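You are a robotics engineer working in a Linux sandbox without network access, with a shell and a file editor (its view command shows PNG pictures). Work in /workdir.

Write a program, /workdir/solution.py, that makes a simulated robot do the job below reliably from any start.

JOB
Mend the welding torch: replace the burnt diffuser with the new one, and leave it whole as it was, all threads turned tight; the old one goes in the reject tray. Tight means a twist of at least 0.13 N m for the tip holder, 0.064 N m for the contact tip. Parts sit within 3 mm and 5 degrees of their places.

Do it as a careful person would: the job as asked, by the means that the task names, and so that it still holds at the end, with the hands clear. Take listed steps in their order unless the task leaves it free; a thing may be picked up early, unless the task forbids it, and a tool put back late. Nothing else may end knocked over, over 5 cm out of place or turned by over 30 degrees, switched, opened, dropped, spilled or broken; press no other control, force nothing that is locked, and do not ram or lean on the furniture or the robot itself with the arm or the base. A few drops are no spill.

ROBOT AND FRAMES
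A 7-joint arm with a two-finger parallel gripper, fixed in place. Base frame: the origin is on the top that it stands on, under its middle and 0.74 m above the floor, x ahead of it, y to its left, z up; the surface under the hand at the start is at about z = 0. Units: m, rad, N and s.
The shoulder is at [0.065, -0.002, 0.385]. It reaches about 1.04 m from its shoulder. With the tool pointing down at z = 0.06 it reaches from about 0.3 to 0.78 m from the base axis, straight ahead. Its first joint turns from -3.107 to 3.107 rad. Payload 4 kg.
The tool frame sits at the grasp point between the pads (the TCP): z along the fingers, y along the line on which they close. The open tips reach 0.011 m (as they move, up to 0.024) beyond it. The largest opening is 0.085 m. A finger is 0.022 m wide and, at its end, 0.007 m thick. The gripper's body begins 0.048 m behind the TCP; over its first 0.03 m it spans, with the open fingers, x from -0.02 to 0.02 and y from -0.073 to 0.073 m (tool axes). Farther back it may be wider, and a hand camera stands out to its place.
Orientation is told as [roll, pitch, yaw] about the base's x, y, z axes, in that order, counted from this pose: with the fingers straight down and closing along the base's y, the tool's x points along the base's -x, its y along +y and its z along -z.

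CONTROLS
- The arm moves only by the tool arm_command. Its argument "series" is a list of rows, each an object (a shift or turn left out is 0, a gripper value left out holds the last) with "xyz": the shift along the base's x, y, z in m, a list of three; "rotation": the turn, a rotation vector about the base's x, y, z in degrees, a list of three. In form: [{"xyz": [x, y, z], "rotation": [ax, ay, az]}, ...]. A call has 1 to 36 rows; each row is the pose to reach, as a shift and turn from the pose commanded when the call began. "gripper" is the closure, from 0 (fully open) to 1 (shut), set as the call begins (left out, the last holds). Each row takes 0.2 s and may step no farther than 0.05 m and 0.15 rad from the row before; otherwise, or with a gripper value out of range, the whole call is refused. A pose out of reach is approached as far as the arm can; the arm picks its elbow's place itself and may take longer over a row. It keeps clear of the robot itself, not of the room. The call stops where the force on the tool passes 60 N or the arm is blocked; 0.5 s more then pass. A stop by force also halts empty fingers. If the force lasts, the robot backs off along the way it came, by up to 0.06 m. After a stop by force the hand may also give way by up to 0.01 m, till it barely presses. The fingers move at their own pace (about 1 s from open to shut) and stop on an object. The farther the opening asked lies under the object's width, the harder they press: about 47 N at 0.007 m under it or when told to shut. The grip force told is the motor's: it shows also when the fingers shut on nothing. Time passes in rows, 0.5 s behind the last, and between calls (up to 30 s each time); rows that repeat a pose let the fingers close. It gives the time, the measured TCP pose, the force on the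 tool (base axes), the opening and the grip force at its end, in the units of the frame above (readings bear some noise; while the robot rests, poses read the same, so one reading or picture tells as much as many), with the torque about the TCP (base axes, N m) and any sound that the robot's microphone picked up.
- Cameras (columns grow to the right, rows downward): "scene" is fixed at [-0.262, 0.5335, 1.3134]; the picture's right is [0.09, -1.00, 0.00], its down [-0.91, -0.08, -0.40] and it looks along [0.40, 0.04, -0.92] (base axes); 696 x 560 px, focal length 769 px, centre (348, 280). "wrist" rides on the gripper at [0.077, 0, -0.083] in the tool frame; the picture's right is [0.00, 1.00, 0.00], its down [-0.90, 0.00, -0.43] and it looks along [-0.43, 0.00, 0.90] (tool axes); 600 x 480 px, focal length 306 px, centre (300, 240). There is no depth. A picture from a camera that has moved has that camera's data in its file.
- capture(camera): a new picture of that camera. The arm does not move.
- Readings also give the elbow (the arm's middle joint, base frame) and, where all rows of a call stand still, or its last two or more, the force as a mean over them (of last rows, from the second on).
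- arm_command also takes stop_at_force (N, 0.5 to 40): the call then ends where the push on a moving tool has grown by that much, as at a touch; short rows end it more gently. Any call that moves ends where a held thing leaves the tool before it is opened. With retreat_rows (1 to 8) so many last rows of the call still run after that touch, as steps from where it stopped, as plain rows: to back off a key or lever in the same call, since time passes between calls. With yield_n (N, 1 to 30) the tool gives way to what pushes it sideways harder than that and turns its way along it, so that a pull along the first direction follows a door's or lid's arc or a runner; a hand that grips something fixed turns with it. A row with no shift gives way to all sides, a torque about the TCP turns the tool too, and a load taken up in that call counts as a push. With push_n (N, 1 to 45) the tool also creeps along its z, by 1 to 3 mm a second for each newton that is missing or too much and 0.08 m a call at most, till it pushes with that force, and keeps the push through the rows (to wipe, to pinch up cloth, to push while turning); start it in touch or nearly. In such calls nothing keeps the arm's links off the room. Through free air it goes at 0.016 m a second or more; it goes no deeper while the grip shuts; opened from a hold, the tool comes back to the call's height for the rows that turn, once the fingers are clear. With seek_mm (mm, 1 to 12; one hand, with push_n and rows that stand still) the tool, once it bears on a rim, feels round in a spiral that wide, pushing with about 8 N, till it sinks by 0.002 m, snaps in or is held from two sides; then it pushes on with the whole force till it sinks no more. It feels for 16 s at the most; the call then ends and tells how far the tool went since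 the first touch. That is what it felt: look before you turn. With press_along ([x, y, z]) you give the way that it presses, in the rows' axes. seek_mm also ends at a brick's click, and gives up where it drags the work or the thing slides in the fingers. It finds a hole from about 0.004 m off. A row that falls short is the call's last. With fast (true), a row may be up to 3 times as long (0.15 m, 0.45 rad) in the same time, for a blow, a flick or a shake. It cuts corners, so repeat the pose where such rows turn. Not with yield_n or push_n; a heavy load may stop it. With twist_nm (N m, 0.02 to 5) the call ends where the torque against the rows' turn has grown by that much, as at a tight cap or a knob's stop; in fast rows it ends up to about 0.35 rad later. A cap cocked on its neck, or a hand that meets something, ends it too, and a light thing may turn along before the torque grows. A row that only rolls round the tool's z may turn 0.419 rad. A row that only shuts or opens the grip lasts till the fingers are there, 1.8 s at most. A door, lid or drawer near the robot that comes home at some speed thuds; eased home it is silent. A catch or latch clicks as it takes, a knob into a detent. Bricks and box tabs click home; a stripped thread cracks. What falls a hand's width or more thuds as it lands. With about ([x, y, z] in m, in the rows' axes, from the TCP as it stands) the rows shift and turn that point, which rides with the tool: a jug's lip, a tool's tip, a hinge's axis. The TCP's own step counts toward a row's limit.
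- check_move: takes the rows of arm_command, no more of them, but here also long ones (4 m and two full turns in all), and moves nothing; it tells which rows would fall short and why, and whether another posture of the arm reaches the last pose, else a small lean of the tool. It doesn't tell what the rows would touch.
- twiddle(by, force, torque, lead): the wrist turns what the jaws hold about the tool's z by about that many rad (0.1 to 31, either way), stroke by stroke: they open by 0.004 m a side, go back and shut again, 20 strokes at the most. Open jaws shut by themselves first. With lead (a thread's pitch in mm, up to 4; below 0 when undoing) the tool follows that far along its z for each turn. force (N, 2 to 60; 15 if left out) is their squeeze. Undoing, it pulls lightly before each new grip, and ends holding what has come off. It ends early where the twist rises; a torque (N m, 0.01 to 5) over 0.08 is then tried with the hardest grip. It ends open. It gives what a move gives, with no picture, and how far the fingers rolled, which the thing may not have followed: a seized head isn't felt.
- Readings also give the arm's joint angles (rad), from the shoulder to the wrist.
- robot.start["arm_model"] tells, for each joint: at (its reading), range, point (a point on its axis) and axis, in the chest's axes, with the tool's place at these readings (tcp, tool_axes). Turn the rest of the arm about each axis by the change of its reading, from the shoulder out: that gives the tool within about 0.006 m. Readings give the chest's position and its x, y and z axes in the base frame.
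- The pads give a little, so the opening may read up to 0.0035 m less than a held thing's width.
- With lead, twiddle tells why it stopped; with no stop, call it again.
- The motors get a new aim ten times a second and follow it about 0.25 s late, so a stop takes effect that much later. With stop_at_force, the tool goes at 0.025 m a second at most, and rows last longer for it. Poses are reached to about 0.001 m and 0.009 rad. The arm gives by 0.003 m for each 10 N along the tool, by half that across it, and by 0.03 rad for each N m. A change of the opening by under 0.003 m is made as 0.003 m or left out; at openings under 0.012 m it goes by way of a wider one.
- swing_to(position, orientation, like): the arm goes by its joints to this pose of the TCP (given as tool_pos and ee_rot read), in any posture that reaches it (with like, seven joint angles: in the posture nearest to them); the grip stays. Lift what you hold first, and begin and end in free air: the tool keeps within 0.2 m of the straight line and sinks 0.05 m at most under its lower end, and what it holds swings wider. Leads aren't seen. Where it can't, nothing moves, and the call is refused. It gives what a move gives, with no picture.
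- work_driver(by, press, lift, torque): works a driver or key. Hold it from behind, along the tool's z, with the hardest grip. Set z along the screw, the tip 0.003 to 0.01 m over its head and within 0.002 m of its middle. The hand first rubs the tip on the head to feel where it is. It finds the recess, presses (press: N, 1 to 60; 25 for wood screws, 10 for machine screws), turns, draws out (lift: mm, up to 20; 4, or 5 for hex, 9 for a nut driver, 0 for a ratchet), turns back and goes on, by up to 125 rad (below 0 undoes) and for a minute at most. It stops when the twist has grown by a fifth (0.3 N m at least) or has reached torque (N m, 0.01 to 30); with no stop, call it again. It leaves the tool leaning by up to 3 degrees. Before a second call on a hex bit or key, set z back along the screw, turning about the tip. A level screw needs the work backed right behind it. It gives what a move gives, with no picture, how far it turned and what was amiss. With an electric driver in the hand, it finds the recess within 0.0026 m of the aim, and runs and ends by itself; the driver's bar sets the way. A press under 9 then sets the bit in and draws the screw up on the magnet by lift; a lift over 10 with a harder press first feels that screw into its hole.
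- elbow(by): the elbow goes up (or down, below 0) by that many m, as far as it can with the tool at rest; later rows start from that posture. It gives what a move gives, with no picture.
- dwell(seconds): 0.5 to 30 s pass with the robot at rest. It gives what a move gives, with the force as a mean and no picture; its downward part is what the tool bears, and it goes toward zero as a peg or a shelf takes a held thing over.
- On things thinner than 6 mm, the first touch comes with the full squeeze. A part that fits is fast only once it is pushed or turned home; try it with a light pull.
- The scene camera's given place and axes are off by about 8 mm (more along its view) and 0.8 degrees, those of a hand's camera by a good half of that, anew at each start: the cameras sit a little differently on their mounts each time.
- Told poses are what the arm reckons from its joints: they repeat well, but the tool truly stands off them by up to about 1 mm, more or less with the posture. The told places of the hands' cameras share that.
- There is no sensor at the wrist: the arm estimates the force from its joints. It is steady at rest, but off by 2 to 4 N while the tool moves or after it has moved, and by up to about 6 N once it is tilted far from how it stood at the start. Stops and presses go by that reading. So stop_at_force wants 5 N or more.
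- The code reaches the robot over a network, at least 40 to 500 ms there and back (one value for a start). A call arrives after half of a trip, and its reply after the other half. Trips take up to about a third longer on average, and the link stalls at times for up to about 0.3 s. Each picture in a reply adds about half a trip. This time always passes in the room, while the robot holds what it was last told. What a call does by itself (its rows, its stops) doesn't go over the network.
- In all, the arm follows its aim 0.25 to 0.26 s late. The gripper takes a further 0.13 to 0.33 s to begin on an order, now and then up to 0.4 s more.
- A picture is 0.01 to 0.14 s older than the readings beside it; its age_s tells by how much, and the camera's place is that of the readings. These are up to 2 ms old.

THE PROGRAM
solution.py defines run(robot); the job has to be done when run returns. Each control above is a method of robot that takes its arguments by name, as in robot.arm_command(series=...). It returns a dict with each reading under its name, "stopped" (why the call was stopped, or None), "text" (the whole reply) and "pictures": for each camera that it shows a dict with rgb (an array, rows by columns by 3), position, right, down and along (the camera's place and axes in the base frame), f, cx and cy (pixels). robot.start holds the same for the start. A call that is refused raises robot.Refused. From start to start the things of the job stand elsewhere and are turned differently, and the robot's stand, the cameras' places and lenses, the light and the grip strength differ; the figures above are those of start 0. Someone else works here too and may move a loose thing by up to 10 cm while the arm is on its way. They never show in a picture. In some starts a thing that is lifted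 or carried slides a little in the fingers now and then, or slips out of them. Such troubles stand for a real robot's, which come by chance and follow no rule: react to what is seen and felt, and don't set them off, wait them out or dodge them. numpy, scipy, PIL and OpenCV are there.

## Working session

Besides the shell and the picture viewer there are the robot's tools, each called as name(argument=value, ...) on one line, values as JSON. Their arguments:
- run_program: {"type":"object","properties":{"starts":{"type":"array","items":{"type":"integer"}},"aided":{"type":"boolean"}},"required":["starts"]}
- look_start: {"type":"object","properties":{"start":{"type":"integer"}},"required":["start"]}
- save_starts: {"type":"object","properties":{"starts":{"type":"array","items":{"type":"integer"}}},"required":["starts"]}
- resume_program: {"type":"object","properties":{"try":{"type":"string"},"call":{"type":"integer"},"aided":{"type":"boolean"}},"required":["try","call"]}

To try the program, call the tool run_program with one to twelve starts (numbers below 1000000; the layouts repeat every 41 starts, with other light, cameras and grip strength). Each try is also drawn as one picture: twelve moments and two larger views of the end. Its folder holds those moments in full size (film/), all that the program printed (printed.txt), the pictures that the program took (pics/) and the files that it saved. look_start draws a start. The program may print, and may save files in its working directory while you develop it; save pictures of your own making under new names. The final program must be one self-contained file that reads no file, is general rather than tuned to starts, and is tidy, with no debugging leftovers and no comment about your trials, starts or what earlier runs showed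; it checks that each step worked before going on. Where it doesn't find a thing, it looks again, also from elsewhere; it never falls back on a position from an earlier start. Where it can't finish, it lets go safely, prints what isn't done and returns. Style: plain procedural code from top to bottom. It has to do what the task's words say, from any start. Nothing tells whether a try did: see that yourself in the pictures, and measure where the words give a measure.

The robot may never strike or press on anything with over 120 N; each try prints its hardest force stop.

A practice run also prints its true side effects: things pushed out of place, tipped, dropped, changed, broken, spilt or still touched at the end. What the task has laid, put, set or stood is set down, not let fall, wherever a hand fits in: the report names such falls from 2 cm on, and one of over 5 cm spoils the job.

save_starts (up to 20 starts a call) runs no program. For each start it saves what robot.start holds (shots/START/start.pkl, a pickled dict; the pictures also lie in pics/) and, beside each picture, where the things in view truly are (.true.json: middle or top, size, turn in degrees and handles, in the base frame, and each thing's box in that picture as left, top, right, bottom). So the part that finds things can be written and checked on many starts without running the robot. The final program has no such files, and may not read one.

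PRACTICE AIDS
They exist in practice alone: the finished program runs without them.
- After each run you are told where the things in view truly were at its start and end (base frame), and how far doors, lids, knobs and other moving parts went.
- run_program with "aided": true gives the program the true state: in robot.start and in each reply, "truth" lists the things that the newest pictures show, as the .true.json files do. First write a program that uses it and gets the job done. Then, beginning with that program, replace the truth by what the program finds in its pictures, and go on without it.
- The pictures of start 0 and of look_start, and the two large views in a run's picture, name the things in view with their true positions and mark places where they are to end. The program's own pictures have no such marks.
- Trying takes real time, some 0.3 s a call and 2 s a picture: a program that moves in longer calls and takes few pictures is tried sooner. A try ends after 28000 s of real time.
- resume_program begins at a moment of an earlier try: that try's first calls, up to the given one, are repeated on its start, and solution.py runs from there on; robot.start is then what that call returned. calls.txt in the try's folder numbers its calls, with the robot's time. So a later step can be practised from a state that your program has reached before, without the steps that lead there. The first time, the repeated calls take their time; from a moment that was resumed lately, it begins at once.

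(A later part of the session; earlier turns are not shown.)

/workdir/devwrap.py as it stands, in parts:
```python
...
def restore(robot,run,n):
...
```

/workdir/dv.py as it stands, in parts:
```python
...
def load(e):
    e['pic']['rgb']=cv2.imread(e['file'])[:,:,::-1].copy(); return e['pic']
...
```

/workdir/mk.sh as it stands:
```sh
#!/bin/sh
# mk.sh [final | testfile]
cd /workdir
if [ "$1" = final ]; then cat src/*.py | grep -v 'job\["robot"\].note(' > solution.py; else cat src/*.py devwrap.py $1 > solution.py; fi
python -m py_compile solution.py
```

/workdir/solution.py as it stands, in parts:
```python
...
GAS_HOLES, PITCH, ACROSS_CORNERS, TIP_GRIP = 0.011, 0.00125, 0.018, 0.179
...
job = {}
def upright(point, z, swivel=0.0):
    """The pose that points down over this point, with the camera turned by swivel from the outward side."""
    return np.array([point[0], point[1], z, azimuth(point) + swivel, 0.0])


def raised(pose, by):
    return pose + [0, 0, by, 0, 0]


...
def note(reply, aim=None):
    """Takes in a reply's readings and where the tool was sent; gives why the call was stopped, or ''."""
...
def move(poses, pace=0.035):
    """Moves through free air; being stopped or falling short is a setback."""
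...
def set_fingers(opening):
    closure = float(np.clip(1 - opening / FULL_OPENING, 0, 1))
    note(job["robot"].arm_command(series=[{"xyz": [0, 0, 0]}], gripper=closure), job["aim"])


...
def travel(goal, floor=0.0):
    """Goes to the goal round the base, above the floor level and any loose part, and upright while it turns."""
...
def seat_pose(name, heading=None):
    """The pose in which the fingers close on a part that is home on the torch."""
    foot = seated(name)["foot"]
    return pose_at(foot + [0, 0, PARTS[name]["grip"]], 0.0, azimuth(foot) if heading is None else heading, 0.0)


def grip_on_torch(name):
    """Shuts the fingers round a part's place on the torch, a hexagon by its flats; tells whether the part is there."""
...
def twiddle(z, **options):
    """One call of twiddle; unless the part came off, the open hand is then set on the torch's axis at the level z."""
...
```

run_program(starts=[101,213,327,440,556,671,789,904,1018,1135,1250,1369])

```text
start 101: the program ran to its end; ended at 766 s after 210 calls; force stops 0; side effects: none; picture: runs/046_start101/film.png
truly, at the start (base frame, m): new diffuser middle [0.424, -0.023, 0.009], turned -5.0 degrees; contact tip middle [0.42, 0.07, 0.161], turned -180.0 degrees; torch nozzle middle [0.42, 0.07, 0.133], turned 180.0 degrees; scrap top [0.67, 0.08, 0.004], turned 180.0 degrees; peg block middle [0.25, 0.13, 0.01], turned 180.0 degrees
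truly, at the end (base frame, m): contact tip middle [0.42, 0.07, 0.16], turned -156.0 degrees; torch nozzle middle [0.42, 0.07, 0.133], turned 177.0 degrees; burnt diffuser middle [0.651, 0.078, 0.013], turned 176.0 degrees; scrap top [0.671, 0.08, 0.004], turned 180.0 degrees; peg block middle [0.25, 0.13, 0.01], turned 180.0 degrees; tip block middle [0.21, 0.03, 0.007], turned 180.0 degrees; reject tray middle [0.671, 0.08, 0.015], turned 180.0 degrees; torch leaflet middle [0.543, -0.244, 0.133], turned -176.0 degrees
The torch is mended, and the burnt diffuser is in the reject tray.

start 213: the program ran to its end; ended at 988 s after 331 calls; force stops 0; side effects: none; picture: runs/046_start213/film.png
truly, at the start (base frame, m): new diffuser middle [0.619, 0.288, 0.009], turned -97.0 degrees; contact tip middle [0.52, 0.12, 0.161], turned -180.0 degrees; torch nozzle middle [0.52, 0.12, 0.133], turned 180.0 degrees; scrap top [0.77, 0.13, 0.004], turned 180.0 degrees; torch leaflet middle [0.613, -0.08, 0.133], turned 169.0 degrees
truly, at the end (base frame, m): contact tip middle [0.52, 0.12, 0.16], turned 144.0 degrees; torch nozzle middle [0.52, 0.12, 0.133], turned 180.0 degrees; burnt diffuser middle [0.75, 0.126, 0.013], turned 175.0 degrees; scrap top [0.772, 0.131, 0.004], turned -180.0 degrees; torch leaflet middle [0.613, -0.08, 0.133], turned 169.0 degrees; peg block middle [0.35, 0.18, 0.01], turned 180.0 degrees; tip block middle [0.31, 0.08, 0.007], turned 180.0 degrees; reject tray middle [0.772, 0.131, 0.015], turned -180.0 degrees
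Setback: the tip holder slipped out of the fingers.
Setback: the tip holder slipped out of the fingers.
The torch is mended, and the burnt diffuser is in the reject tray.

start 327: the program ran to its end; ended at 959 s after 216 calls; force stops 0; side effects: none; picture: runs/046_start327/film.png
truly, at the start (base frame, m): new diffuser middle [0.464, 0.398, 0.009], turned -94.0 degrees; contact tip middle [0.52, 0.22, 0.161], turned -180.0 degrees; torch nozzle middle [0.52, 0.22, 0.133], turned 180.0 degrees; scrap top [0.77, 0.23, 0.004], turned 180.0 degrees; peg block middle [0.35, 0.28, 0.01], turned 180.0 degrees; tip block middle [0.31, 0.18, 0.007], turned 180.0 degrees
truly, at the end (base frame, m): contact tip middle [0.52, 0.22, 0.16], turned 36.0 degrees; torch nozzle middle [0.52, 0.22, 0.133], turned -178.0 degrees; burnt diffuser middle [0.752, 0.224, 0.013], turned 174.0 degrees; scrap top [0.771, 0.231, 0.004], turned 180.0 degrees; torch leaflet middle [0.606, -0.041, 0.133], turned -165.0 degrees; peg block middle [0.35, 0.28, 0.01], turned 180.0 degrees; tip block middle [0.31, 0.18, 0.007], turned 180.0 degrees; reject tray middle [0.771, 0.231, 0.015], turned 180.0 degrees
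The torch is mended, and the burnt diffuser is in the reject tray.

start 440: the program ran to its end; ended at 856 s after 211 calls; force stops 0; side effects: none; picture: runs/046_start440/film.png
truly, at the start (base frame, m): new diffuser middle [0.428, 0.264, 0.009], turned -78.0 degrees; contact tip middle [0.42, 0.17, 0.161], turned -180.0 degrees; torch nozzle middle [0.42, 0.17, 0.133], turned 180.0 degrees; scrap top [0.67, 0.18, 0.004], turned 180.0 degrees; torch leaflet middle [0.421, -0.136, 0.133], turned -177.0 degrees; tip block middle [0.21, 0.13, 0.007], turned 180.0 degrees; peg block middle [0.25, 0.23, 0.01], turned 180.0 degrees
truly, at the end (base frame, m): contact tip middle [0.42, 0.17, 0.16], turned -143.0 degrees; torch nozzle middle [0.42, 0.17, 0.133], turned 180.0 degrees; burnt diffuser middle [0.65, 0.174, 0.013], turned 171.0 degrees; scrap top [0.671, 0.18, 0.004], turned -180.0 degrees; peg block middle [0.25, 0.23, 0.01], turned 180.0 degrees; tip block middle [0.21, 0.13, 0.007], turned 180.0 degrees; torch leaflet middle [0.421, -0.136, 0.133], turned -177.0 degrees; reject tray middle [0.671, 0.18, 0.015], turned -180.0 degrees
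The torch is mended, and the burnt diffuser is in the reject tray.

start 556: the program ran to its end; ended at 794 s after 210 calls; force stops 0; side effects: none; picture: runs/046_start556/film.png
truly, at the start (base frame, m): new diffuser middle [0.32, 0.25, 0.009], turned 1.0 degrees; contact tip middle [0.42, 0.12, 0.161], turned -180.0 degrees; torch nozzle middle [0.42, 0.12, 0.133], turned 180.0 degrees; scrap top [0.67, 0.13, 0.004], turned 180.0 degrees
truly, at the end (base frame, m): contact tip middle [0.42, 0.12, 0.16], turned 152.0 degrees; torch nozzle middle [0.42, 0.12, 0.133], turned -178.0 degrees; burnt diffuser middle [0.65, 0.125, 0.013], turned 174.0 degrees; scrap top [0.671, 0.13, 0.004], turned -180.0 degrees; torch leaflet middle [0.537, -0.087, 0.133], turned 176.0 degrees; peg block middle [0.25, 0.18, 0.01], turned 180.0 degrees; tip block middle [0.21, 0.08, 0.007], turned 180.0 degrees; reject tray middle [0.671, 0.13, 0.015], turned -180.0 degrees
The torch is mended, and the burnt diffuser is in the reject tray.

start 671: the program ran to its end; ended at 817 s after 211 calls; force stops 0; side effects: none; picture: runs/046_start671/film.png
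truly, at the start (base frame, m): new diffuser middle [0.374, 0.234, 0.009], turned -72.0 degrees; contact tip middle [0.42, 0.17, 0.161], turned -180.0 degrees; torch nozzle middle [0.42, 0.17, 0.133], turned 180.0 degrees; scrap top [0.67, 0.18, 0.004], turned 180.0 degrees; peg block middle [0.25, 0.23, 0.01], turned 180.0 degrees
truly, at the end (base frame, m): contact tip middle [0.42, 0.17, 0.16], turned 158.0 degrees; torch nozzle middle [0.42, 0.17, 0.133], turned 180.0 degrees; burnt diffuser middle [0.651, 0.173, 0.013], turned 172.0 degrees; scrap top [0.671, 0.18, 0.004], turned -180.0 degrees; torch leaflet middle [0.397, -0.036, 0.133], turned 177.0 degrees; peg block middle [0.25, 0.23, 0.01], turned 180.0 degrees; tip block middle [0.21, 0.13, 0.007], turned 180.0 degrees; reject tray middle [0.671, 0.18, 0.015], turned -180.0 degrees
The torch is mended, and the burnt diffuser is in the reject tray.

start 789: the program ran to its end; ended at 814 s after 242 calls; force stops 0; side effects: none; picture: runs/046_start789/film.png
truly, at the start (base frame, m): new diffuser middle [0.343, 0.269, 0.009], turned -78.0 degrees; contact tip middle [0.28, 0.42, 0.161], turned -90.0 degrees; torch nozzle middle [0.28, 0.42, 0.133], turned -90.0 degrees; scrap top [0.27, 0.67, 0.004], turned -90.0 degrees; peg block middle [0.22, 0.25, 0.01], turned -90.0 degrees
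truly, at the end (base frame, m): contact tip middle [0.28, 0.42, 0.16], turned -47.0 degrees; torch nozzle middle [0.28, 0.42, 0.133], turned -90.0 degrees; burnt diffuser middle [0.264, 0.652, 0.013], turned -80.0 degrees; scrap top [0.27, 0.671, 0.004], turned -90.0 degrees; peg block middle [0.22, 0.25, 0.01], turned -90.0 degrees; torch leaflet middle [0.543, 0.343, 0.133], turned -85.0 degrees; tip block middle [0.32, 0.21, 0.007], turned -90.0 degrees; reject tray middle [0.27, 0.671, 0.015], turned -90.0 degrees
Setback: the new diffuser is no longer where it was.
The torch is mended, and the burnt diffuser is in the reject tray.

start 904: the program ran to its end; ended at 820 s after 212 calls; force stops 0; side effects: none; picture: runs/046_start904/film.png
truly, at the start (base frame, m): new diffuser middle [0.474, 0.162, 0.009], turned -159.0 degrees; contact tip middle [0.52, 0.07, 0.161], turned -180.0 degrees; torch nozzle middle [0.52, 0.07, 0.133], turned 180.0 degrees; scrap top [0.77, 0.08, 0.004], turned 180.0 degrees; peg block middle [0.35, 0.13, 0.01], turned 180.0 degrees
truly, at the end (base frame, m): contact tip middle [0.52, 0.07, 0.16], turned -101.0 degrees; torch nozzle middle [0.52, 0.07, 0.133], turned 175.0 degrees; burnt diffuser middle [0.75, 0.078, 0.013], turned 177.0 degrees; scrap top [0.772, 0.08, 0.004], turned -180.0 degrees; torch leaflet middle [0.609, -0.139, 0.133], turned 166.0 degrees; peg block middle [0.35, 0.13, 0.01], turned 180.0 degrees; tip block middle [0.31, 0.03, 0.007], turned 180.0 degrees; reject tray middle [0.772, 0.08, 0.015], turned -180.0 degrees
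The torch is mended, and the burnt diffuser is in the reject tray.

start 1018: the program ran to its end; ended at 973 s after 322 calls; force stops 0; side effects: none; picture: runs/046_start1018/film.png
truly, at the start (base frame, m): new diffuser middle [0.452, -0.237, 0.019], turned -79.0 degrees; contact tip middle [0.417, -0.247, 0.161], turned 135.0 degrees; torch nozzle middle [0.417, -0.247, 0.133], turned 135.0 degrees; scrap top [0.601, -0.417, 0.004], turned 135.0 degrees; torch leaflet middle [0.19, -0.421, 0.133], turned 133.0 degrees; tip block middle [0.24, -0.127, 0.007], turned 135.0 degrees; peg block middle [0.339, -0.085, 0.01], turned 135.0 degrees
truly, at the end (base frame, m): contact tip middle [0.417, -0.247, 0.16], turned 156.0 degrees; torch nozzle middle [0.417, -0.247, 0.133], turned 133.0 degrees; burnt diffuser middle [0.586, -0.405, 0.013], turned 132.0 degrees; scrap top [0.602, -0.417, 0.004], turned 135.0 degrees; peg block middle [0.339, -0.085, 0.01], turned 135.0 degrees; torch leaflet middle [0.19, -0.421, 0.133], turned 133.0 degrees; tip block middle [0.24, -0.127, 0.007], turned 135.0 degrees; reject tray middle [0.602, -0.417, 0.015], turned 135.0 degrees
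Setback: the tip holder slipped out of the fingers.
The torch is mended, and the burnt diffuser is in the reject tray.

start 1135: the program ran to its end; ended at 795 s after 209 calls; force stops 0; side effects: none; picture: runs/046_start1135/film.png
truly, at the start (base frame, m): new diffuser middle [0.554, 0.132, 0.009], turned -53.0 degrees; contact tip middle [0.47, 0.22, 0.161], turned -180.0 degrees; torch nozzle middle [0.47, 0.22, 0.133], turned 180.0 degrees; scrap top [0.72, 0.23, 0.004], turned 180.0 degrees; torch leaflet middle [0.551, -0.043, 0.133], turned -176.0 degrees
truly, at the end (base frame, m): contact tip middle [0.47, 0.22, 0.16], turned -21.0 degrees; torch nozzle middle [0.47, 0.22, 0.133], turned 180.0 degrees; burnt diffuser middle [0.701, 0.224, 0.013], turned 171.0 degrees; scrap top [0.721, 0.23, 0.004], turned -180.0 degrees; peg block middle [0.3, 0.28, 0.01], turned 180.0 degrees; torch leaflet middle [0.551, -0.043, 0.133], turned -176.0 degrees; tip block middle [0.26, 0.18, 0.007], turned 180.0 degrees; reject tray middle [0.721, 0.23, 0.015], turned -180.0 degrees
The torch is mended, and the burnt diffuser is in the reject tray.

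start 1250: the program ran to its end; ended at 800 s after 209 calls; force stops 0; side effects: none; picture: runs/046_start1250/film.png
truly, at the start (base frame, m): new diffuser middle [0.315, 0.394, 0.009], turned -136.0 degrees; tip holder middle [0.37, 0.27, 0.14], turned -180.0 degrees; contact tip middle [0.37, 0.27, 0.161], turned -180.0 degrees; torch nozzle middle [0.37, 0.27, 0.133], turned 180.0 degrees; scrap top [0.62, 0.28, 0.004], turned 180.0 degrees; torch leaflet middle [0.42, 0.056, 0.133], turned 176.0 degrees; reject tray middle [0.62, 0.28, 0.015], turned 180.0 degrees; peg block middle [0.2, 0.33, 0.01], turned 180.0 degrees
truly, at the end (base frame, m): contact tip middle [0.37, 0.27, 0.16], turned 174.0 degrees; torch nozzle middle [0.37, 0.27, 0.133], turned 178.0 degrees; burnt diffuser middle [0.602, 0.271, 0.013], turned 165.0 degrees; scrap top [0.621, 0.28, 0.004], turned -180.0 degrees; torch leaflet middle [0.42, 0.056, 0.133], turned 176.0 degrees; peg block middle [0.2, 0.33, 0.01], turned 180.0 degrees; tip block middle [0.16, 0.23, 0.007], turned 180.0 degrees; reject tray middle [0.621, 0.28, 0.015], turned -180.0 degrees
The torch is mended, and the burnt diffuser is in the reject tray.

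start 1369: the program ran to its end; ended at 817 s after 210 calls; force stops 0; side effects: none; picture: runs/046_start1369/film.png
truly, at the start (base frame, m): new diffuser middle [0.432, 0.148, 0.009], turned -64.0 degrees; contact tip middle [0.52, 0.12, 0.161], turned -180.0 degrees; torch nozzle middle [0.52, 0.12, 0.133], turned 180.0 degrees; scrap top [0.77, 0.13, 0.004], turned 180.0 degrees; torch leaflet middle [0.478, -0.159, 0.133], turned -168.0 degrees; tip block middle [0.31, 0.08, 0.007], turned 180.0 degrees; peg block middle [0.35, 0.18, 0.01], turned 180.0 degrees
truly, at the end (base frame, m): contact tip middle [0.52, 0.12, 0.16], turned 130.0 degrees; torch nozzle middle [0.52, 0.12, 0.133], turned 180.0 degrees; burnt diffuser middle [0.75, 0.126, 0.013], turned 176.0 degrees; scrap top [0.771, 0.13, 0.004], turned -180.0 degrees; peg block middle [0.35, 0.18, 0.01], turned 180.0 degrees; torch leaflet middle [0.478, -0.159, 0.133], turned -168.0 degrees; tip block middle [0.31, 0.08, 0.007], turned 180.0 degrees; reject tray middle [0.771, 0.13, 0.015], turned -180.0 degrees
The torch is mended, and the burnt diffuser is in the reject tray.
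```

```bash
cd /workdir && tail -42 runs/046_start101/calls.txt | cut -c1-200; ls runs/046_start101/pics | tail -12; grep -h "twiddle" runs/045_start77/trace.txt | cut -c1-330 | tail -8
```

```text
169 703.2 s arm_command
170 703.3 s check_move
171 706.4 s arm_command
172 706.4 s capture
173 706.6 s check_move
174 710.4 s arm_command
175 710.5 s capture
176 710.6 s check_move
177 714.4 s arm_command
178 714.5 s capture
179 714.7 s check_move
180 715.8 s arm_command
181 719.6 s arm_command
182 719.7 s capture
183 720.8 s arm_command
184 724.3 s arm_command
185 726.2 s arm_command
186 728.2 s arm_command
187 731.6 s arm_command
188 731.7 s capture
189 732.9 s arm_command
190 738.5 s arm_command
191 741.1 s arm_command
192 742.5 s arm_command
193 743.8 s arm_command
194 745.6 s arm_command
195 747.0 s arm_command
196 749.1 s arm_command
197 750.3 s arm_command
198 751.5 s arm_command
199 752.7 s arm_command
200 753.8 s arm_command
201 755.0 s arm_command
202 756.4 s arm_command
203 757.5 s arm_command
204 759.1 s arm_command
205 760.1 s arm_command
206 761.5 s arm_command
207 761.5 s capture
208 762.8 s arm_command
209 764.8 s arm_command
210 766.3 s arm_command
205_wrist.json
205_wrist.png
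208_wrist.json
208_wrist.png
211_wrist.json
211_wrist.png
215_wrist.json
215_wrist.png
222_wrist.json
222_wrist.png
241_wrist.json
241_wrist.png
150 screw_on/twiddle t691 p[0.5197,0.2211,0.1581] r[0.01,-0.0,0.44] w0.026 g0 F[1.0,1.0,-1.0] ELBOW0.13 rolled 6.283 | tip holder [0.52,0.22,0.141] y115 t0 | contact tip [0.52,0.22,0.162] y115 t0
151 screw_on/twiddle t693 p[0.5201,0.2208,0.1583] r[-0.0,0.0,0.44] w0.026 g0 F[1.0,0.0,-1.0] ELBOW0.13
152 screw_on/twiddle t726 p[0.5195,0.2201,0.1572] r[0.0,0.0,0.45] w0.026 g0 F[1.0,0.0,0.0] ELBOW0.13 rolled 6.283 | insulating ring [0.52,0.22,0.108] y180 t0 | tip holder [0.52,0.22,0.14] y116 t0 | contact tip [0.52,0.22,0.161] y116 t0
153 screw_on/twiddle t727 p[0.5195,0.2201,0.1572] r[0.0,0.0,0.45] w0.026 g0 F[1.0,0.0,0.0] ELBOW0.13
154 screw_on/twiddle t749 p[0.5193,0.2204,0.1571] r[-0.0,-0.01,-2.99] w0.026 g0 F[2.0,-0.0,-0.0] rolled 0.192 STOP the twist at the wrist rose to the torque asked for | tip holder [0.52,0.22,0.14] y98 t0 | contact tip [0.52,0.22,0.16] y98 t0
155 screw_on/twiddle t750 p[0.5192,0.2203,0.157] r[-0.0,0.0,-2.99] w0.026 g0 F[2.0,0.0,0.0]
162 tighten/<genexpr>/twiddle t773 p[0.5193,0.2205,0.1788] r[-0.0,0.0,-2.84] w0.0172 g0 F[-0.0,1.0,-0.0] rolled 0.035 STOP the twist at the wrist rose to the torque asked for | tip holder [0.52,0.22,0.14] y98 t0 | contact tip [0.52,0.22,0.16] y99 t0
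163 tighten/<genexpr>/twiddle t775 p[0.5193,0.2205,0.1788] r[-0.0,0.0,-2.84] w0.0172 g0 F[-0.0,1.0,-0.0]
```

```bash
cd /workdir && mkdir -p v && cat > t40.py <<'E'
import sys,glob,json,re,numpy as np,cv2
tiles=[]
for d in sorted(glob.glob(f'runs/{sys.argv[1]}_start*'),key=lambda s:int(s.split('start')[1])):
    calls=[l.split() for l in open(d+'/calls.txt') if l[0].isdigit()]
    caps=[int(c[0]) for c in calls if c[3]=='capture']
    tw=[int(c[0]) for c in calls if c[3]=='twiddle']
    pics=sorted(glob.glob(d+'/pics/*.png'),key=lambda p:int(p.split('/')[-1].split('_')[0]))
    pics=[p for p in pics if not p.split('/')[-1].startswith('000')]
    assert len(pics)==len(caps),(len(pics),len(caps))
    i=max(k for k,c in enumerate(caps) if c<tw[-1])
    row=[]
    last=json.load(open(pics[-1][:-3]+'json'))
    for p,z in ((pics[i],0.135),(pics[-1],0.14)):
        j=json.load(open(p[:-3]+'json')); im=cv2.imread(p)
        pos=np.array(j['position']); al=np.array(j['along'])
        # the tool is over the torch's axis: tool xy = camera xy minus its horizontal offset
        h=-al[:2]/np.linalg.norm(al[:2]); P=np.r_[pos[:2]-0.077*h,z]
        v=P-pos; u=j['cx']+j['f']*(v@j['right'])/(v@al); w=j['cy']+j['f']*(v@j['down'])/(v@al)
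        c=cv2.getRectSubPix(im,(80,120),(u,w)); row.append(cv2.resize(c,None,fx=2,fy=2,interpolation=cv2.INTER_CUBIC))
    t=np.hstack(row); cv2.putText(t,d.split('start')[1],(4,18),0,0.6,(0,255,255),2); tiles.append(t)
while len(tiles)%4: tiles.append(0*tiles[0])
cv2.imwrite('v/ends.png',np.vstack([np.hstack(tiles[i:i+4]) for i in range(0,len(tiles),4)]))
E
python t40.py 046; grep -h "# nip" runs/045_*/trace.txt
```

```text
   # nip [-0.13, 0.33, 0.22]
   # nip [0.03, -0.13, 0.01]
   # nip [-0.28, -0.46, 0.23]
   # nip [-0.12, -0.09, 0.4]
   # nip [-0.03, -0.08, -0.09]
   # nip [0.3, -0.18, 0.06]
   # nip [-0.06, 0.06, 0.05]
   # nip [0.12, -0.25, 0.1]
   # nip [0.26, 0.13, 0.14]
   # nip [-0.35, 0.45, 0.22]
   # nip [0.02, 0.1, 0.19]
   # nip [0.05, -0.11, 0.19]
```

View /workdir/v/ends.png

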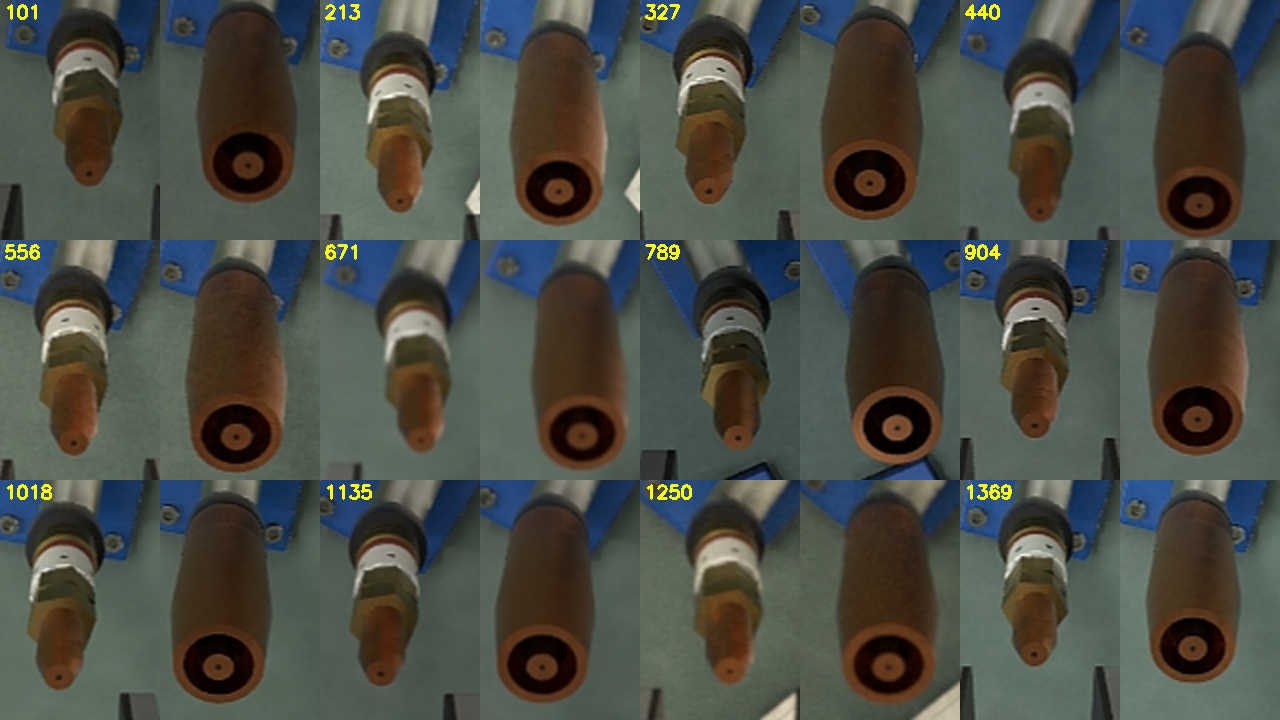

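```bash
cd /workdir && cp solution.py solution_final_a.py && for s in 77 81 78; do grep -n "tighten" runs/045_start$s/trace.txt | tail -1 | cut -c1-100; done; cat > x8.py <<'E'

def TEST(robot):
    import glob,re
    for d in glob.glob('/workdir/runs/045_start*'):
        run=d.split('/')[-1]
        n=max(int(l.split()[0]) for l in open(d+'/trace.txt') if re.match(r'\d+ tighten',l))
        restore(robot,run,n)
        if np.allclose(job['reply']['tool_pos'],robot.start['tool_pos'],atol=0.004) and abs(job['reply']['t']-robot.start['t'])<5: break
    note(robot.start); job['held']=None
    def yaws():
        t=robot.capture(camera='wrist')['truth']
        return {x['name']:(x['yaw'],x['centre'][2]) for x in t if x['name'] in('tip holder','contact tip')}
    print(run,yaws())
    pose = upright(job["things"]["torch"], TIP_GRIP)
    set_fingers(0.03); travel(raised(pose, 0.03)); move([pose], 0.012)
    for tq in (0.064,0.08,0.1,0.12,0.15):
        s=twiddle(TIP_GRIP,by=-0.4,force=60,torque=tq)
        print('tip',tq,s[:50],yaws())
        if not s: break
    set_fingers(0.03); move([raised(job["pose"], 0.04)], 0.012)
    grip_on_torch('tip holder')
    for tq in (0.13,0.17,0.21,0.26,0.32):
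        s=twiddle(seat_pose('tip holder')[2],by=-0.4,force=60,torque=tq)
        print('holder',tq,s[:50],yaws())
        if not s: break
E
./mk.sh x8.py
```

```text
205:167 tighten t784 p[0.5195,0.2207,0.219] r[-0.0,-0.0,2.92] w0.03 g0 F[1.0,1.0,-1.0]
205:167 tighten t775 p[0.5188,0.2204,0.2196] r[0.0,0.0,3.01] w0.03 g0 F[-1.0,-0.0,-1.0]
203:165 tighten t745 p[0.52,0.0702,0.2192] r[-0.0,0.0,2.65] w0.0304 g0 F[-3.0,-1.0,-2.0]
```

resume_program(try="045_start81", call=167, aided=true)

```text
start 81: the program ran to its end; ended at 888 s after 35 calls; force stops 0; side effects: none; picture: runs/047_start81/film.png
truly, at the start (base frame, m): new diffuser middle [0.464, 0.398, 0.009], turned -94.0 degrees; contact tip middle [0.52, 0.22, 0.161], turned -180.0 degrees; torch nozzle middle [0.52, 0.22, 0.133], turned 180.0 degrees; scrap top [0.77, 0.23, 0.004], turned 180.0 degrees; peg block middle [0.35, 0.28, 0.01], turned 180.0 degrees; tip block middle [0.31, 0.18, 0.007], turned 180.0 degrees
truly, at the end (base frame, m): insulating ring middle [0.52, 0.22, 0.108], turned 180.0 degrees; new diffuser middle [0.52, 0.22, 0.12], turned -112.0 degrees; tip holder middle [0.52, 0.22, 0.14], turned -142.0 degrees; contact tip middle [0.52, 0.22, 0.161], turned -116.0 degrees; torch nozzle middle [0.4, 0.161, 0.043], turned -134.0 degrees; burnt diffuser middle [0.75, 0.224, 0.013], turned 175.0 degrees; scrap top [0.771, 0.23, 0.004], turned -180.0 degrees; peg block middle [0.35, 0.28, 0.01], turned 180.0 degrees; tip block middle [0.31, 0.18, 0.007], turned 180.0 degrees; torch leaflet middle [0.606, -0.041, 0.133], turned -165.0 degrees; reject tray middle [0.771, 0.23, 0.015], turned -180.0 degrees
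[1] 045_start81 {'tip holder': (-143.0, 0.14), 'contact tip': (-143.0, 0.16)}
[7] tip 0.064 the twist at the wrist rose to the torque asked fo {'tip holder': (-143.0, 0.14), 'contact tip': (-142.0, 0.16)}
[10] tip 0.08 the twist at the wrist rose to the torque asked fo {'tip holder': (-143.0, 0.14), 'contact tip': (-138.0, 0.161)}
[13] tip 0.1  {'tip holder': (-142.0, 0.14), 'contact tip': (-116.0, 0.161)}
[29] holder 0.13 the twist at the wrist rose to the torque asked fo {'tip holder': (-142.0, 0.14), 'contact tip': (-116.0, 0.161)}
[32] holder 0.17 the twist at the wrist rose to the torque asked fo {'tip holder': (-142.0, 0.14), 'contact tip': (-116.0, 0.161)}
[35] holder 0.21  {'tip holder': (-142.0, 0.14), 'contact tip': (-116.0, 0.161)}
```

resume_program(try="045_start78", call=165, aided=true)

```text
start 78: the program ran to its end; ended at 867 s after 35 calls; force stops 0; side effects: none; picture: runs/048_start78/film.png
truly, at the start (base frame, m): new diffuser middle [0.298, 0.194, 0.009], turned 140.0 degrees; contact tip middle [0.52, 0.07, 0.161], turned -180.0 degrees; torch nozzle middle [0.52, 0.07, 0.133], turned 180.0 degrees; scrap top [0.77, 0.08, 0.004], turned 180.0 degrees; torch leaflet middle [0.502, -0.176, 0.133], turned -162.0 degrees
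truly, at the end (base frame, m): insulating ring middle [0.52, 0.07, 0.108], turned 180.0 degrees; new diffuser middle [0.52, 0.07, 0.12], turned 110.0 degrees; tip holder middle [0.52, 0.07, 0.14], turned -78.0 degrees; contact tip middle [0.52, 0.07, 0.161], turned -39.0 degrees; torch nozzle middle [0.46, 0.19, 0.043], turned -164.0 degrees; burnt diffuser middle [0.75, 0.078, 0.013], turned 178.0 degrees; scrap top [0.772, 0.08, 0.004], turned -180.0 degrees; peg block middle [0.35, 0.13, 0.01], turned 180.0 degrees; torch leaflet middle [0.502, -0.176, 0.133], turned -162.0 degrees; tip block middle [0.31, 0.03, 0.007], turned 180.0 degrees; reject tray middle [0.772, 0.08, 0.015], turned -180.0 degrees
[1] 045_start78 {'tip holder': (-99.0, 0.14), 'contact tip': (-99.0, 0.16)}
[7] tip 0.064 the twist at the wrist rose to the torque asked fo {'tip holder': (-99.0, 0.14), 'contact tip': (-95.0, 0.161)}
[10] tip 0.08 the twist at the wrist rose to the torque asked fo {'tip holder': (-99.0, 0.14), 'contact tip': (-94.0, 0.161)}
[13] tip 0.1 the twist at the wrist rose to the torque asked fo {'tip holder': (-99.0, 0.14), 'contact tip': (-83.0, 0.161)}
[16] tip 0.12  {'tip holder': (-99.0, 0.14), 'contact tip': (-59.0, 0.161)}
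[29] holder 0.13 the twist at the wrist rose to the torque asked fo {'tip holder': (-100.0, 0.14), 'contact tip': (-61.0, 0.161)}
[32] holder 0.17 the twist at the wrist rose to the torque asked fo {'tip holder': (-100.0, 0.14), 'contact tip': (-60.0, 0.161)}
[35] holder 0.21  {'tip holder': (-78.0, 0.14), 'contact tip': (-39.0, 0.161)}
```

```bash
cd /workdir && ./mk.sh final && md5sum solution.py solution_final_a.py && python -c "
L=[0,1,3,4,5,6,7,9,11,12,13,14,17,18,21,22,24,25,26,27,29,31,32,33,35,36,37,38,39]
S=[l+41*(100+37*i) for i,l in enumerate(L)]
print(S[:12],S[12:24],S[24:],sep='\n')"
```

```text
f1772ec5f8708ea7c9c234b85152af3d  solution.py
f1772ec5f8708ea7c9c234b85152af3d  solution_final_a.py
[4100, 5618, 7137, 8655, 10173, 11691, 13209, 14728, 16247, 17765, 19283, 20801]
[22321, 23839, 25359, 26877, 28396, 29914, 31432, 32950, 34469, 35988, 37506, 39024]
[40543, 42061, 43579, 45097, 46615]
```

run_program(starts=[4100,5618,7137,8655,10173,11691,13209,14728,16247,17765,19283,20801])

```text
start 4100: the program ran to its end; ended at 985 s after 239 calls; force stops 0; side effects: none; picture: runs/049_start4100/film.png
truly, at the start (base frame, m): new diffuser middle [0.245, 0.546, 0.019], turned 117.0 degrees; contact tip middle [0.28, 0.52, 0.161], turned -90.0 degrees; torch nozzle middle [0.28, 0.52, 0.133], turned -90.0 degrees; scrap top [0.27, 0.77, 0.004], turned -90.0 degrees; peg block middle [0.22, 0.35, 0.01], turned -90.0 degrees; tip block middle [0.32, 0.31, 0.007], turned -90.0 degrees
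truly, at the end (base frame, m): contact tip middle [0.28, 0.52, 0.16], turned -160.0 degrees; torch nozzle middle [0.28, 0.52, 0.133], turned -90.0 degrees; burnt diffuser middle [0.266, 0.751, 0.013], turned -87.0 degrees; scrap top [0.27, 0.771, 0.004], turned -90.0 degrees; torch leaflet middle [0.506, 0.41, 0.133], turned -97.0 degrees; peg block middle [0.22, 0.35, 0.01], turned -90.0 degrees; tip block middle [0.32, 0.31, 0.007], turned -90.0 degrees; reject tray middle [0.27, 0.771, 0.015], turned -90.0 degrees
The torch is mended, and the burnt diffuser is in the reject tray.

start 5618: the program ran to its end; ended at 768 s after 210 calls; force stops 0; side effects: none; picture: runs/049_start5618/film.png
truly, at the start (base frame, m): new diffuser middle [0.445, 0.254, 0.009], turned -137.0 degrees; contact tip middle [0.37, 0.17, 0.161], turned -180.0 degrees; torch nozzle middle [0.37, 0.17, 0.133], turned 180.0 degrees; scrap top [0.62, 0.18, 0.004], turned 180.0 degrees; peg block middle [0.2, 0.23, 0.01], turned 180.0 degrees
truly, at the end (base frame, m): contact tip middle [0.37, 0.17, 0.16], turned -139.0 degrees; torch nozzle middle [0.37, 0.17, 0.133], turned -180.0 degrees; burnt diffuser middle [0.602, 0.173, 0.013], turned 169.0 degrees; scrap top [0.62, 0.18, 0.004], turned 180.0 degrees; torch leaflet middle [0.35, -0.096, 0.133], turned 165.0 degrees; peg block middle [0.2, 0.23, 0.01], turned 180.0 degrees; tip block middle [0.16, 0.13, 0.007], turned 180.0 degrees; reject tray middle [0.62, 0.18, 0.015], turned 180.0 degrees
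The torch is mended, and the burnt diffuser is in the reject tray.

start 7137: the program ran to its end; ended at 824 s after 208 calls; force stops 0; side effects: none; picture: runs/049_start7137/film.png
truly, at the start (base frame, m): new diffuser middle [0.402, 0.148, 0.009], turned 143.0 degrees; contact tip middle [0.47, 0.07, 0.161], turned -180.0 degrees; torch nozzle middle [0.47, 0.07, 0.133], turned 180.0 degrees; scrap top [0.72, 0.08, 0.004], turned 180.0 degrees; torch leaflet middle [0.572, -0.182, 0.133], turned -176.0 degrees; tip block middle [0.26, 0.03, 0.007], turned 180.0 degrees; peg block middle [0.3, 0.13, 0.01], turned 180.0 degrees
truly, at the end (base frame, m): contact tip middle [0.47, 0.07, 0.16], turned 141.0 degrees; torch nozzle middle [0.47, 0.07, 0.133], turned 178.0 degrees; burnt diffuser middle [0.701, 0.077, 0.013], turned 176.0 degrees; scrap top [0.72, 0.08, 0.004], turned -180.0 degrees; peg block middle [0.3, 0.13, 0.01], turned 180.0 degrees; torch leaflet middle [0.572, -0.182, 0.133], turned -176.0 degrees; tip block middle [0.26, 0.03, 0.007], turned 180.0 degrees; reject tray middle [0.72, 0.08, 0.015], turned -180.0 degrees
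The torch is mended, and the burnt diffuser is in the reject tray.

start 8655: the program ran to its end; ended at 1039 s after 336 calls; force stops 0; side effects: none; picture: runs/049_start8655/film.png
truly, at the start (base frame, m): new diffuser middle [0.625, 0.104, 0.009], turned -105.0 degrees; contact tip middle [0.52, 0.22, 0.161], turned -180.0 degrees; torch nozzle middle [0.52, 0.22, 0.133], turned 180.0 degrees; scrap top [0.77, 0.23, 0.004], turned 180.0 degrees; torch leaflet middle [0.441, -0.058, 0.133], turned -169.0 degrees
truly, at the end (base frame, m): contact tip middle [0.52, 0.22, 0.16], turned 158.0 degrees; torch nozzle middle [0.52, 0.22, 0.133], turned 93.0 degrees; burnt diffuser middle [0.751, 0.223, 0.013], turned 173.0 degrees; scrap top [0.771, 0.23, 0.004], turned -180.0 degrees; peg block middle [0.35, 0.28, 0.01], turned 180.0 degrees; torch leaflet middle [0.441, -0.058, 0.133], turned -169.0 degrees; tip block middle [0.309, 0.179, 0.007], turned 178.0 degrees; reject tray middle [0.771, 0.23, 0.015], turned -180.0 degrees
Setback: the new diffuser is no longer where it was.
Setback: the nozzle slipped out of the fingers.
The torch is mended, and the burnt diffuser is in the reject tray.

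start 10173: the program ran to its end; ended at 778 s after 209 calls; force stops 0; side effects: none; picture: runs/049_start10173/film.png
truly, at the start (base frame, m): new diffuser middle [0.642, 0.044, 0.009], turned 164.0 degrees; contact tip middle [0.52, 0.12, 0.161], turned -180.0 degrees; torch nozzle middle [0.52, 0.12, 0.133], turned 180.0 degrees; scrap top [0.77, 0.13, 0.004], turned 180.0 degrees; torch leaflet middle [0.529, -0.128, 0.133], turned -172.0 degrees
truly, at the end (base frame, m): contact tip middle [0.52, 0.12, 0.16], turned -94.0 degrees; torch nozzle middle [0.52, 0.12, 0.133], turned -180.0 degrees; burnt diffuser middle [0.75, 0.126, 0.013], turned 176.0 degrees; scrap top [0.771, 0.13, 0.004], turned -180.0 degrees; torch leaflet middle [0.529, -0.128, 0.133], turned -172.0 degrees; peg block middle [0.35, 0.18, 0.01], turned 180.0 degrees; tip block middle [0.31, 0.08, 0.007], turned 180.0 degrees; reject tray middle [0.771, 0.13, 0.015], turned -180.0 degrees
The torch is mended, and the burnt diffuser is in the reject tray.

start 11691: the program ran to its end; ended at 876 s after 249 calls; force stops 0; side effects: none; picture: runs/049_start11691/film.png
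truly, at the start (base frame, m): new diffuser middle [0.431, 0.334, 0.009], turned 176.0 degrees; contact tip middle [0.37, 0.12, 0.161], turned -180.0 degrees; torch nozzle middle [0.37, 0.12, 0.133], turned 180.0 degrees; scrap top [0.62, 0.13, 0.004], turned 180.0 degrees; torch leaflet middle [0.498, -0.128, 0.133], turned -176.0 degrees; reject tray middle [0.62, 0.13, 0.015], turned 180.0 degrees
truly, at the end (base frame, m): contact tip middle [0.37, 0.12, 0.16], turned 91.0 degrees; torch nozzle middle [0.37, 0.12, 0.133], turned -178.0 degrees; burnt diffuser middle [0.601, 0.125, 0.013], turned 172.0 degrees; scrap top [0.621, 0.13, 0.004], turned -180.0 degrees; peg block middle [0.2, 0.18, 0.01], turned 180.0 degrees; torch leaflet middle [0.498, -0.128, 0.133], turned -176.0 degrees; tip block middle [0.16, 0.08, 0.007], turned 180.0 degrees; reject tray middle [0.621, 0.13, 0.015], turned -180.0 degrees
Setback: the fingers missed the new diffuser.
The torch is mended, and the burnt diffuser is in the reject tray.

start 13209: the program ran to its end; ended at 829 s after 211 calls; force stops 0; side effects: none; picture: runs/049_start13209/film.png
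truly, at the start (base frame, m): new diffuser middle [0.439, 0.15, 0.009], turned -63.0 degrees; contact tip middle [0.52, 0.17, 0.161], turned -180.0 degrees; torch nozzle middle [0.52, 0.17, 0.133], turned 180.0 degrees; scrap top [0.77, 0.18, 0.004], turned 180.0 degrees; torch leaflet middle [0.523, -0.094, 0.133], turned 176.0 degrees
truly, at the end (base frame, m): contact tip middle [0.52, 0.17, 0.16], turned -41.0 degrees; torch nozzle middle [0.52, 0.17, 0.133], turned -175.0 degrees; burnt diffuser middle [0.752, 0.175, 0.013], turned 177.0 degrees; scrap top [0.772, 0.18, 0.004], turned -180.0 degrees; torch leaflet middle [0.523, -0.094, 0.133], turned 176.0 degrees; peg block middle [0.35, 0.23, 0.01], turned 180.0 degrees; tip block middle [0.31, 0.13, 0.007], turned 180.0 degrees; reject tray middle [0.772, 0.18, 0.015], turned -180.0 degrees
The torch is mended, and the burnt diffuser is in the reject tray.

start 14728: the program ran to its end; ended at 823 s after 244 calls; force stops 0; side effects: none; picture: runs/049_start14728/film.png
truly, at the start (base frame, m): new diffuser middle [0.499, 0.031, 0.009], turned 60.0 degrees; contact tip middle [0.47, 0.12, 0.161], turned -180.0 degrees; torch nozzle middle [0.47, 0.12, 0.133], turned 180.0 degrees; scrap top [0.72, 0.13, 0.004], turned 180.0 degrees; torch leaflet middle [0.439, -0.105, 0.133], turned 177.0 degrees
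truly, at the end (base frame, m): contact tip middle [0.47, 0.12, 0.16], turned 149.0 degrees; torch nozzle middle [0.47, 0.12, 0.133], turned -180.0 degrees; burnt diffuser middle [0.701, 0.126, 0.013], turned 176.0 degrees; scrap top [0.721, 0.13, 0.004], turned -180.0 degrees; torch leaflet middle [0.439, -0.105, 0.133], turned 177.0 degrees; peg block middle [0.3, 0.18, 0.01], turned 180.0 degrees; tip block middle [0.26, 0.08, 0.007], turned 180.0 degrees; reject tray middle [0.721, 0.13, 0.015], turned -180.0 degrees
Setback: the fingers missed the new diffuser.
The torch is mended, and the burnt diffuser is in the reject tray.

start 16247: the program ran to its end; ended at 1033 s after 338 calls; force stops 0; side effects: none; picture: runs/049_start16247/film.png
truly, at the start (base frame, m): new diffuser middle [0.242, 0.281, 0.009], turned 142.0 degrees; contact tip middle [0.37, 0.12, 0.161], turned -180.0 degrees; torch nozzle middle [0.37, 0.12, 0.133], turned 180.0 degrees; scrap top [0.62, 0.13, 0.004], turned 180.0 degrees; torch leaflet middle [0.378, -0.104, 0.133], turned 179.0 degrees
truly, at the end (base frame, m): contact tip middle [0.37, 0.12, 0.16], turned 93.0 degrees; torch nozzle middle [0.37, 0.12, 0.133], turned -175.0 degrees; burnt diffuser middle [0.6, 0.125, 0.013], turned 173.0 degrees; scrap top [0.62, 0.13, 0.004], turned -180.0 degrees; torch leaflet middle [0.378, -0.104, 0.133], turned 179.0 degrees; peg block middle [0.2, 0.18, 0.01], turned 180.0 degrees; tip block middle [0.16, 0.08, 0.007], turned 180.0 degrees; reject tray middle [0.62, 0.13, 0.015], turned -180.0 degrees
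Setback: the tip holder slipped out of the fingers.
Setback: the tip holder slipped out of the fingers.
Setback: the tip holder slipped out of the fingers.
The torch is mended, and the burnt diffuser is in the reject tray.

start 17765: the program ran to its end; ended at 920 s after 263 calls; force stops 0; side effects: none; picture: runs/049_start17765/film.png
truly, at the start (base frame, m): new diffuser middle [0.531, 0.094, 0.019], turned 111.0 degrees; contact tip middle [0.52, 0.12, 0.161], turned -180.0 degrees; torch nozzle middle [0.52, 0.12, 0.133], turned 180.0 degrees; scrap top [0.77, 0.13, 0.004], turned 180.0 degrees; torch leaflet middle [0.469, -0.082, 0.133], turned 175.0 degrees
truly, at the end (base frame, m): contact tip middle [0.52, 0.12, 0.16], turned -154.0 degrees; torch nozzle middle [0.52, 0.12, 0.133], turned 180.0 degrees; burnt diffuser middle [0.751, 0.126, 0.013], turned 176.0 degrees; scrap top [0.771, 0.13, 0.004], turned 180.0 degrees; torch leaflet middle [0.469, -0.082, 0.133], turned 175.0 degrees; peg block middle [0.35, 0.18, 0.01], turned 180.0 degrees; tip block middle [0.31, 0.08, 0.007], turned 180.0 degrees; reject tray middle [0.771, 0.13, 0.015], turned 180.0 degrees
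Setback: the nozzle did not go on.
The torch is mended, and the burnt diffuser is in the reject tray.

start 19283: the program ran to its end; ended at 807 s after 209 calls; force stops 0; side effects: none; picture: runs/049_start19283/film.png
truly, at the start (base frame, m): new diffuser middle [0.477, 0.235, 0.009], turned 84.0 degrees; contact tip middle [0.52, 0.17, 0.161], turned -180.0 degrees; torch nozzle middle [0.52, 0.17, 0.133], turned 180.0 degrees; scrap top [0.77, 0.18, 0.004], turned 180.0 degrees; torch leaflet middle [0.576, -0.038, 0.133], turned -170.0 degrees
truly, at the end (base frame, m): contact tip middle [0.52, 0.17, 0.16], turned -28.0 degrees; torch nozzle middle [0.52, 0.17, 0.133], turned -134.0 degrees; burnt diffuser middle [0.751, 0.175, 0.013], turned 174.0 degrees; scrap top [0.771, 0.18, 0.004], turned 180.0 degrees; torch leaflet middle [0.576, -0.038, 0.133], turned -170.0 degrees; peg block middle [0.35, 0.23, 0.01], turned 180.0 degrees; tip block middle [0.31, 0.13, 0.007], turned 180.0 degrees; reject tray middle [0.771, 0.18, 0.015], turned 180.0 degrees
The torch is mended, and the burnt diffuser is in the reject tray.

start 20801: the program ran to its end; ended at 779 s after 209 calls; force stops 0; side effects: none; picture: runs/049_start20801/film.png
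truly, at the start (base frame, m): new diffuser middle [0.342, 0.331, 0.009], turned 91.0 degrees; tip holder middle [0.47, 0.22, 0.14], turned -180.0 degrees; contact tip middle [0.47, 0.22, 0.161], turned -180.0 degrees; torch nozzle middle [0.47, 0.22, 0.133], turned 180.0 degrees; scrap top [0.72, 0.23, 0.004], turned 180.0 degrees; torch leaflet middle [0.466, -0.058, 0.133], turned 166.0 degrees
truly, at the end (base frame, m): contact tip middle [0.47, 0.22, 0.16], turned 158.0 degrees; torch nozzle middle [0.47, 0.22, 0.133], turned -176.0 degrees; burnt diffuser middle [0.701, 0.223, 0.013], turned 171.0 degrees; scrap top [0.721, 0.23, 0.004], turned -180.0 degrees; peg block middle [0.3, 0.28, 0.01], turned 180.0 degrees; torch leaflet middle [0.466, -0.058, 0.133], turned 166.0 degrees; tip block middle [0.26, 0.18, 0.007], turned 180.0 degrees; reject tray middle [0.721, 0.23, 0.015], turned -180.0 degrees
The torch is mended, and the burnt diffuser is in the reject tray.
```

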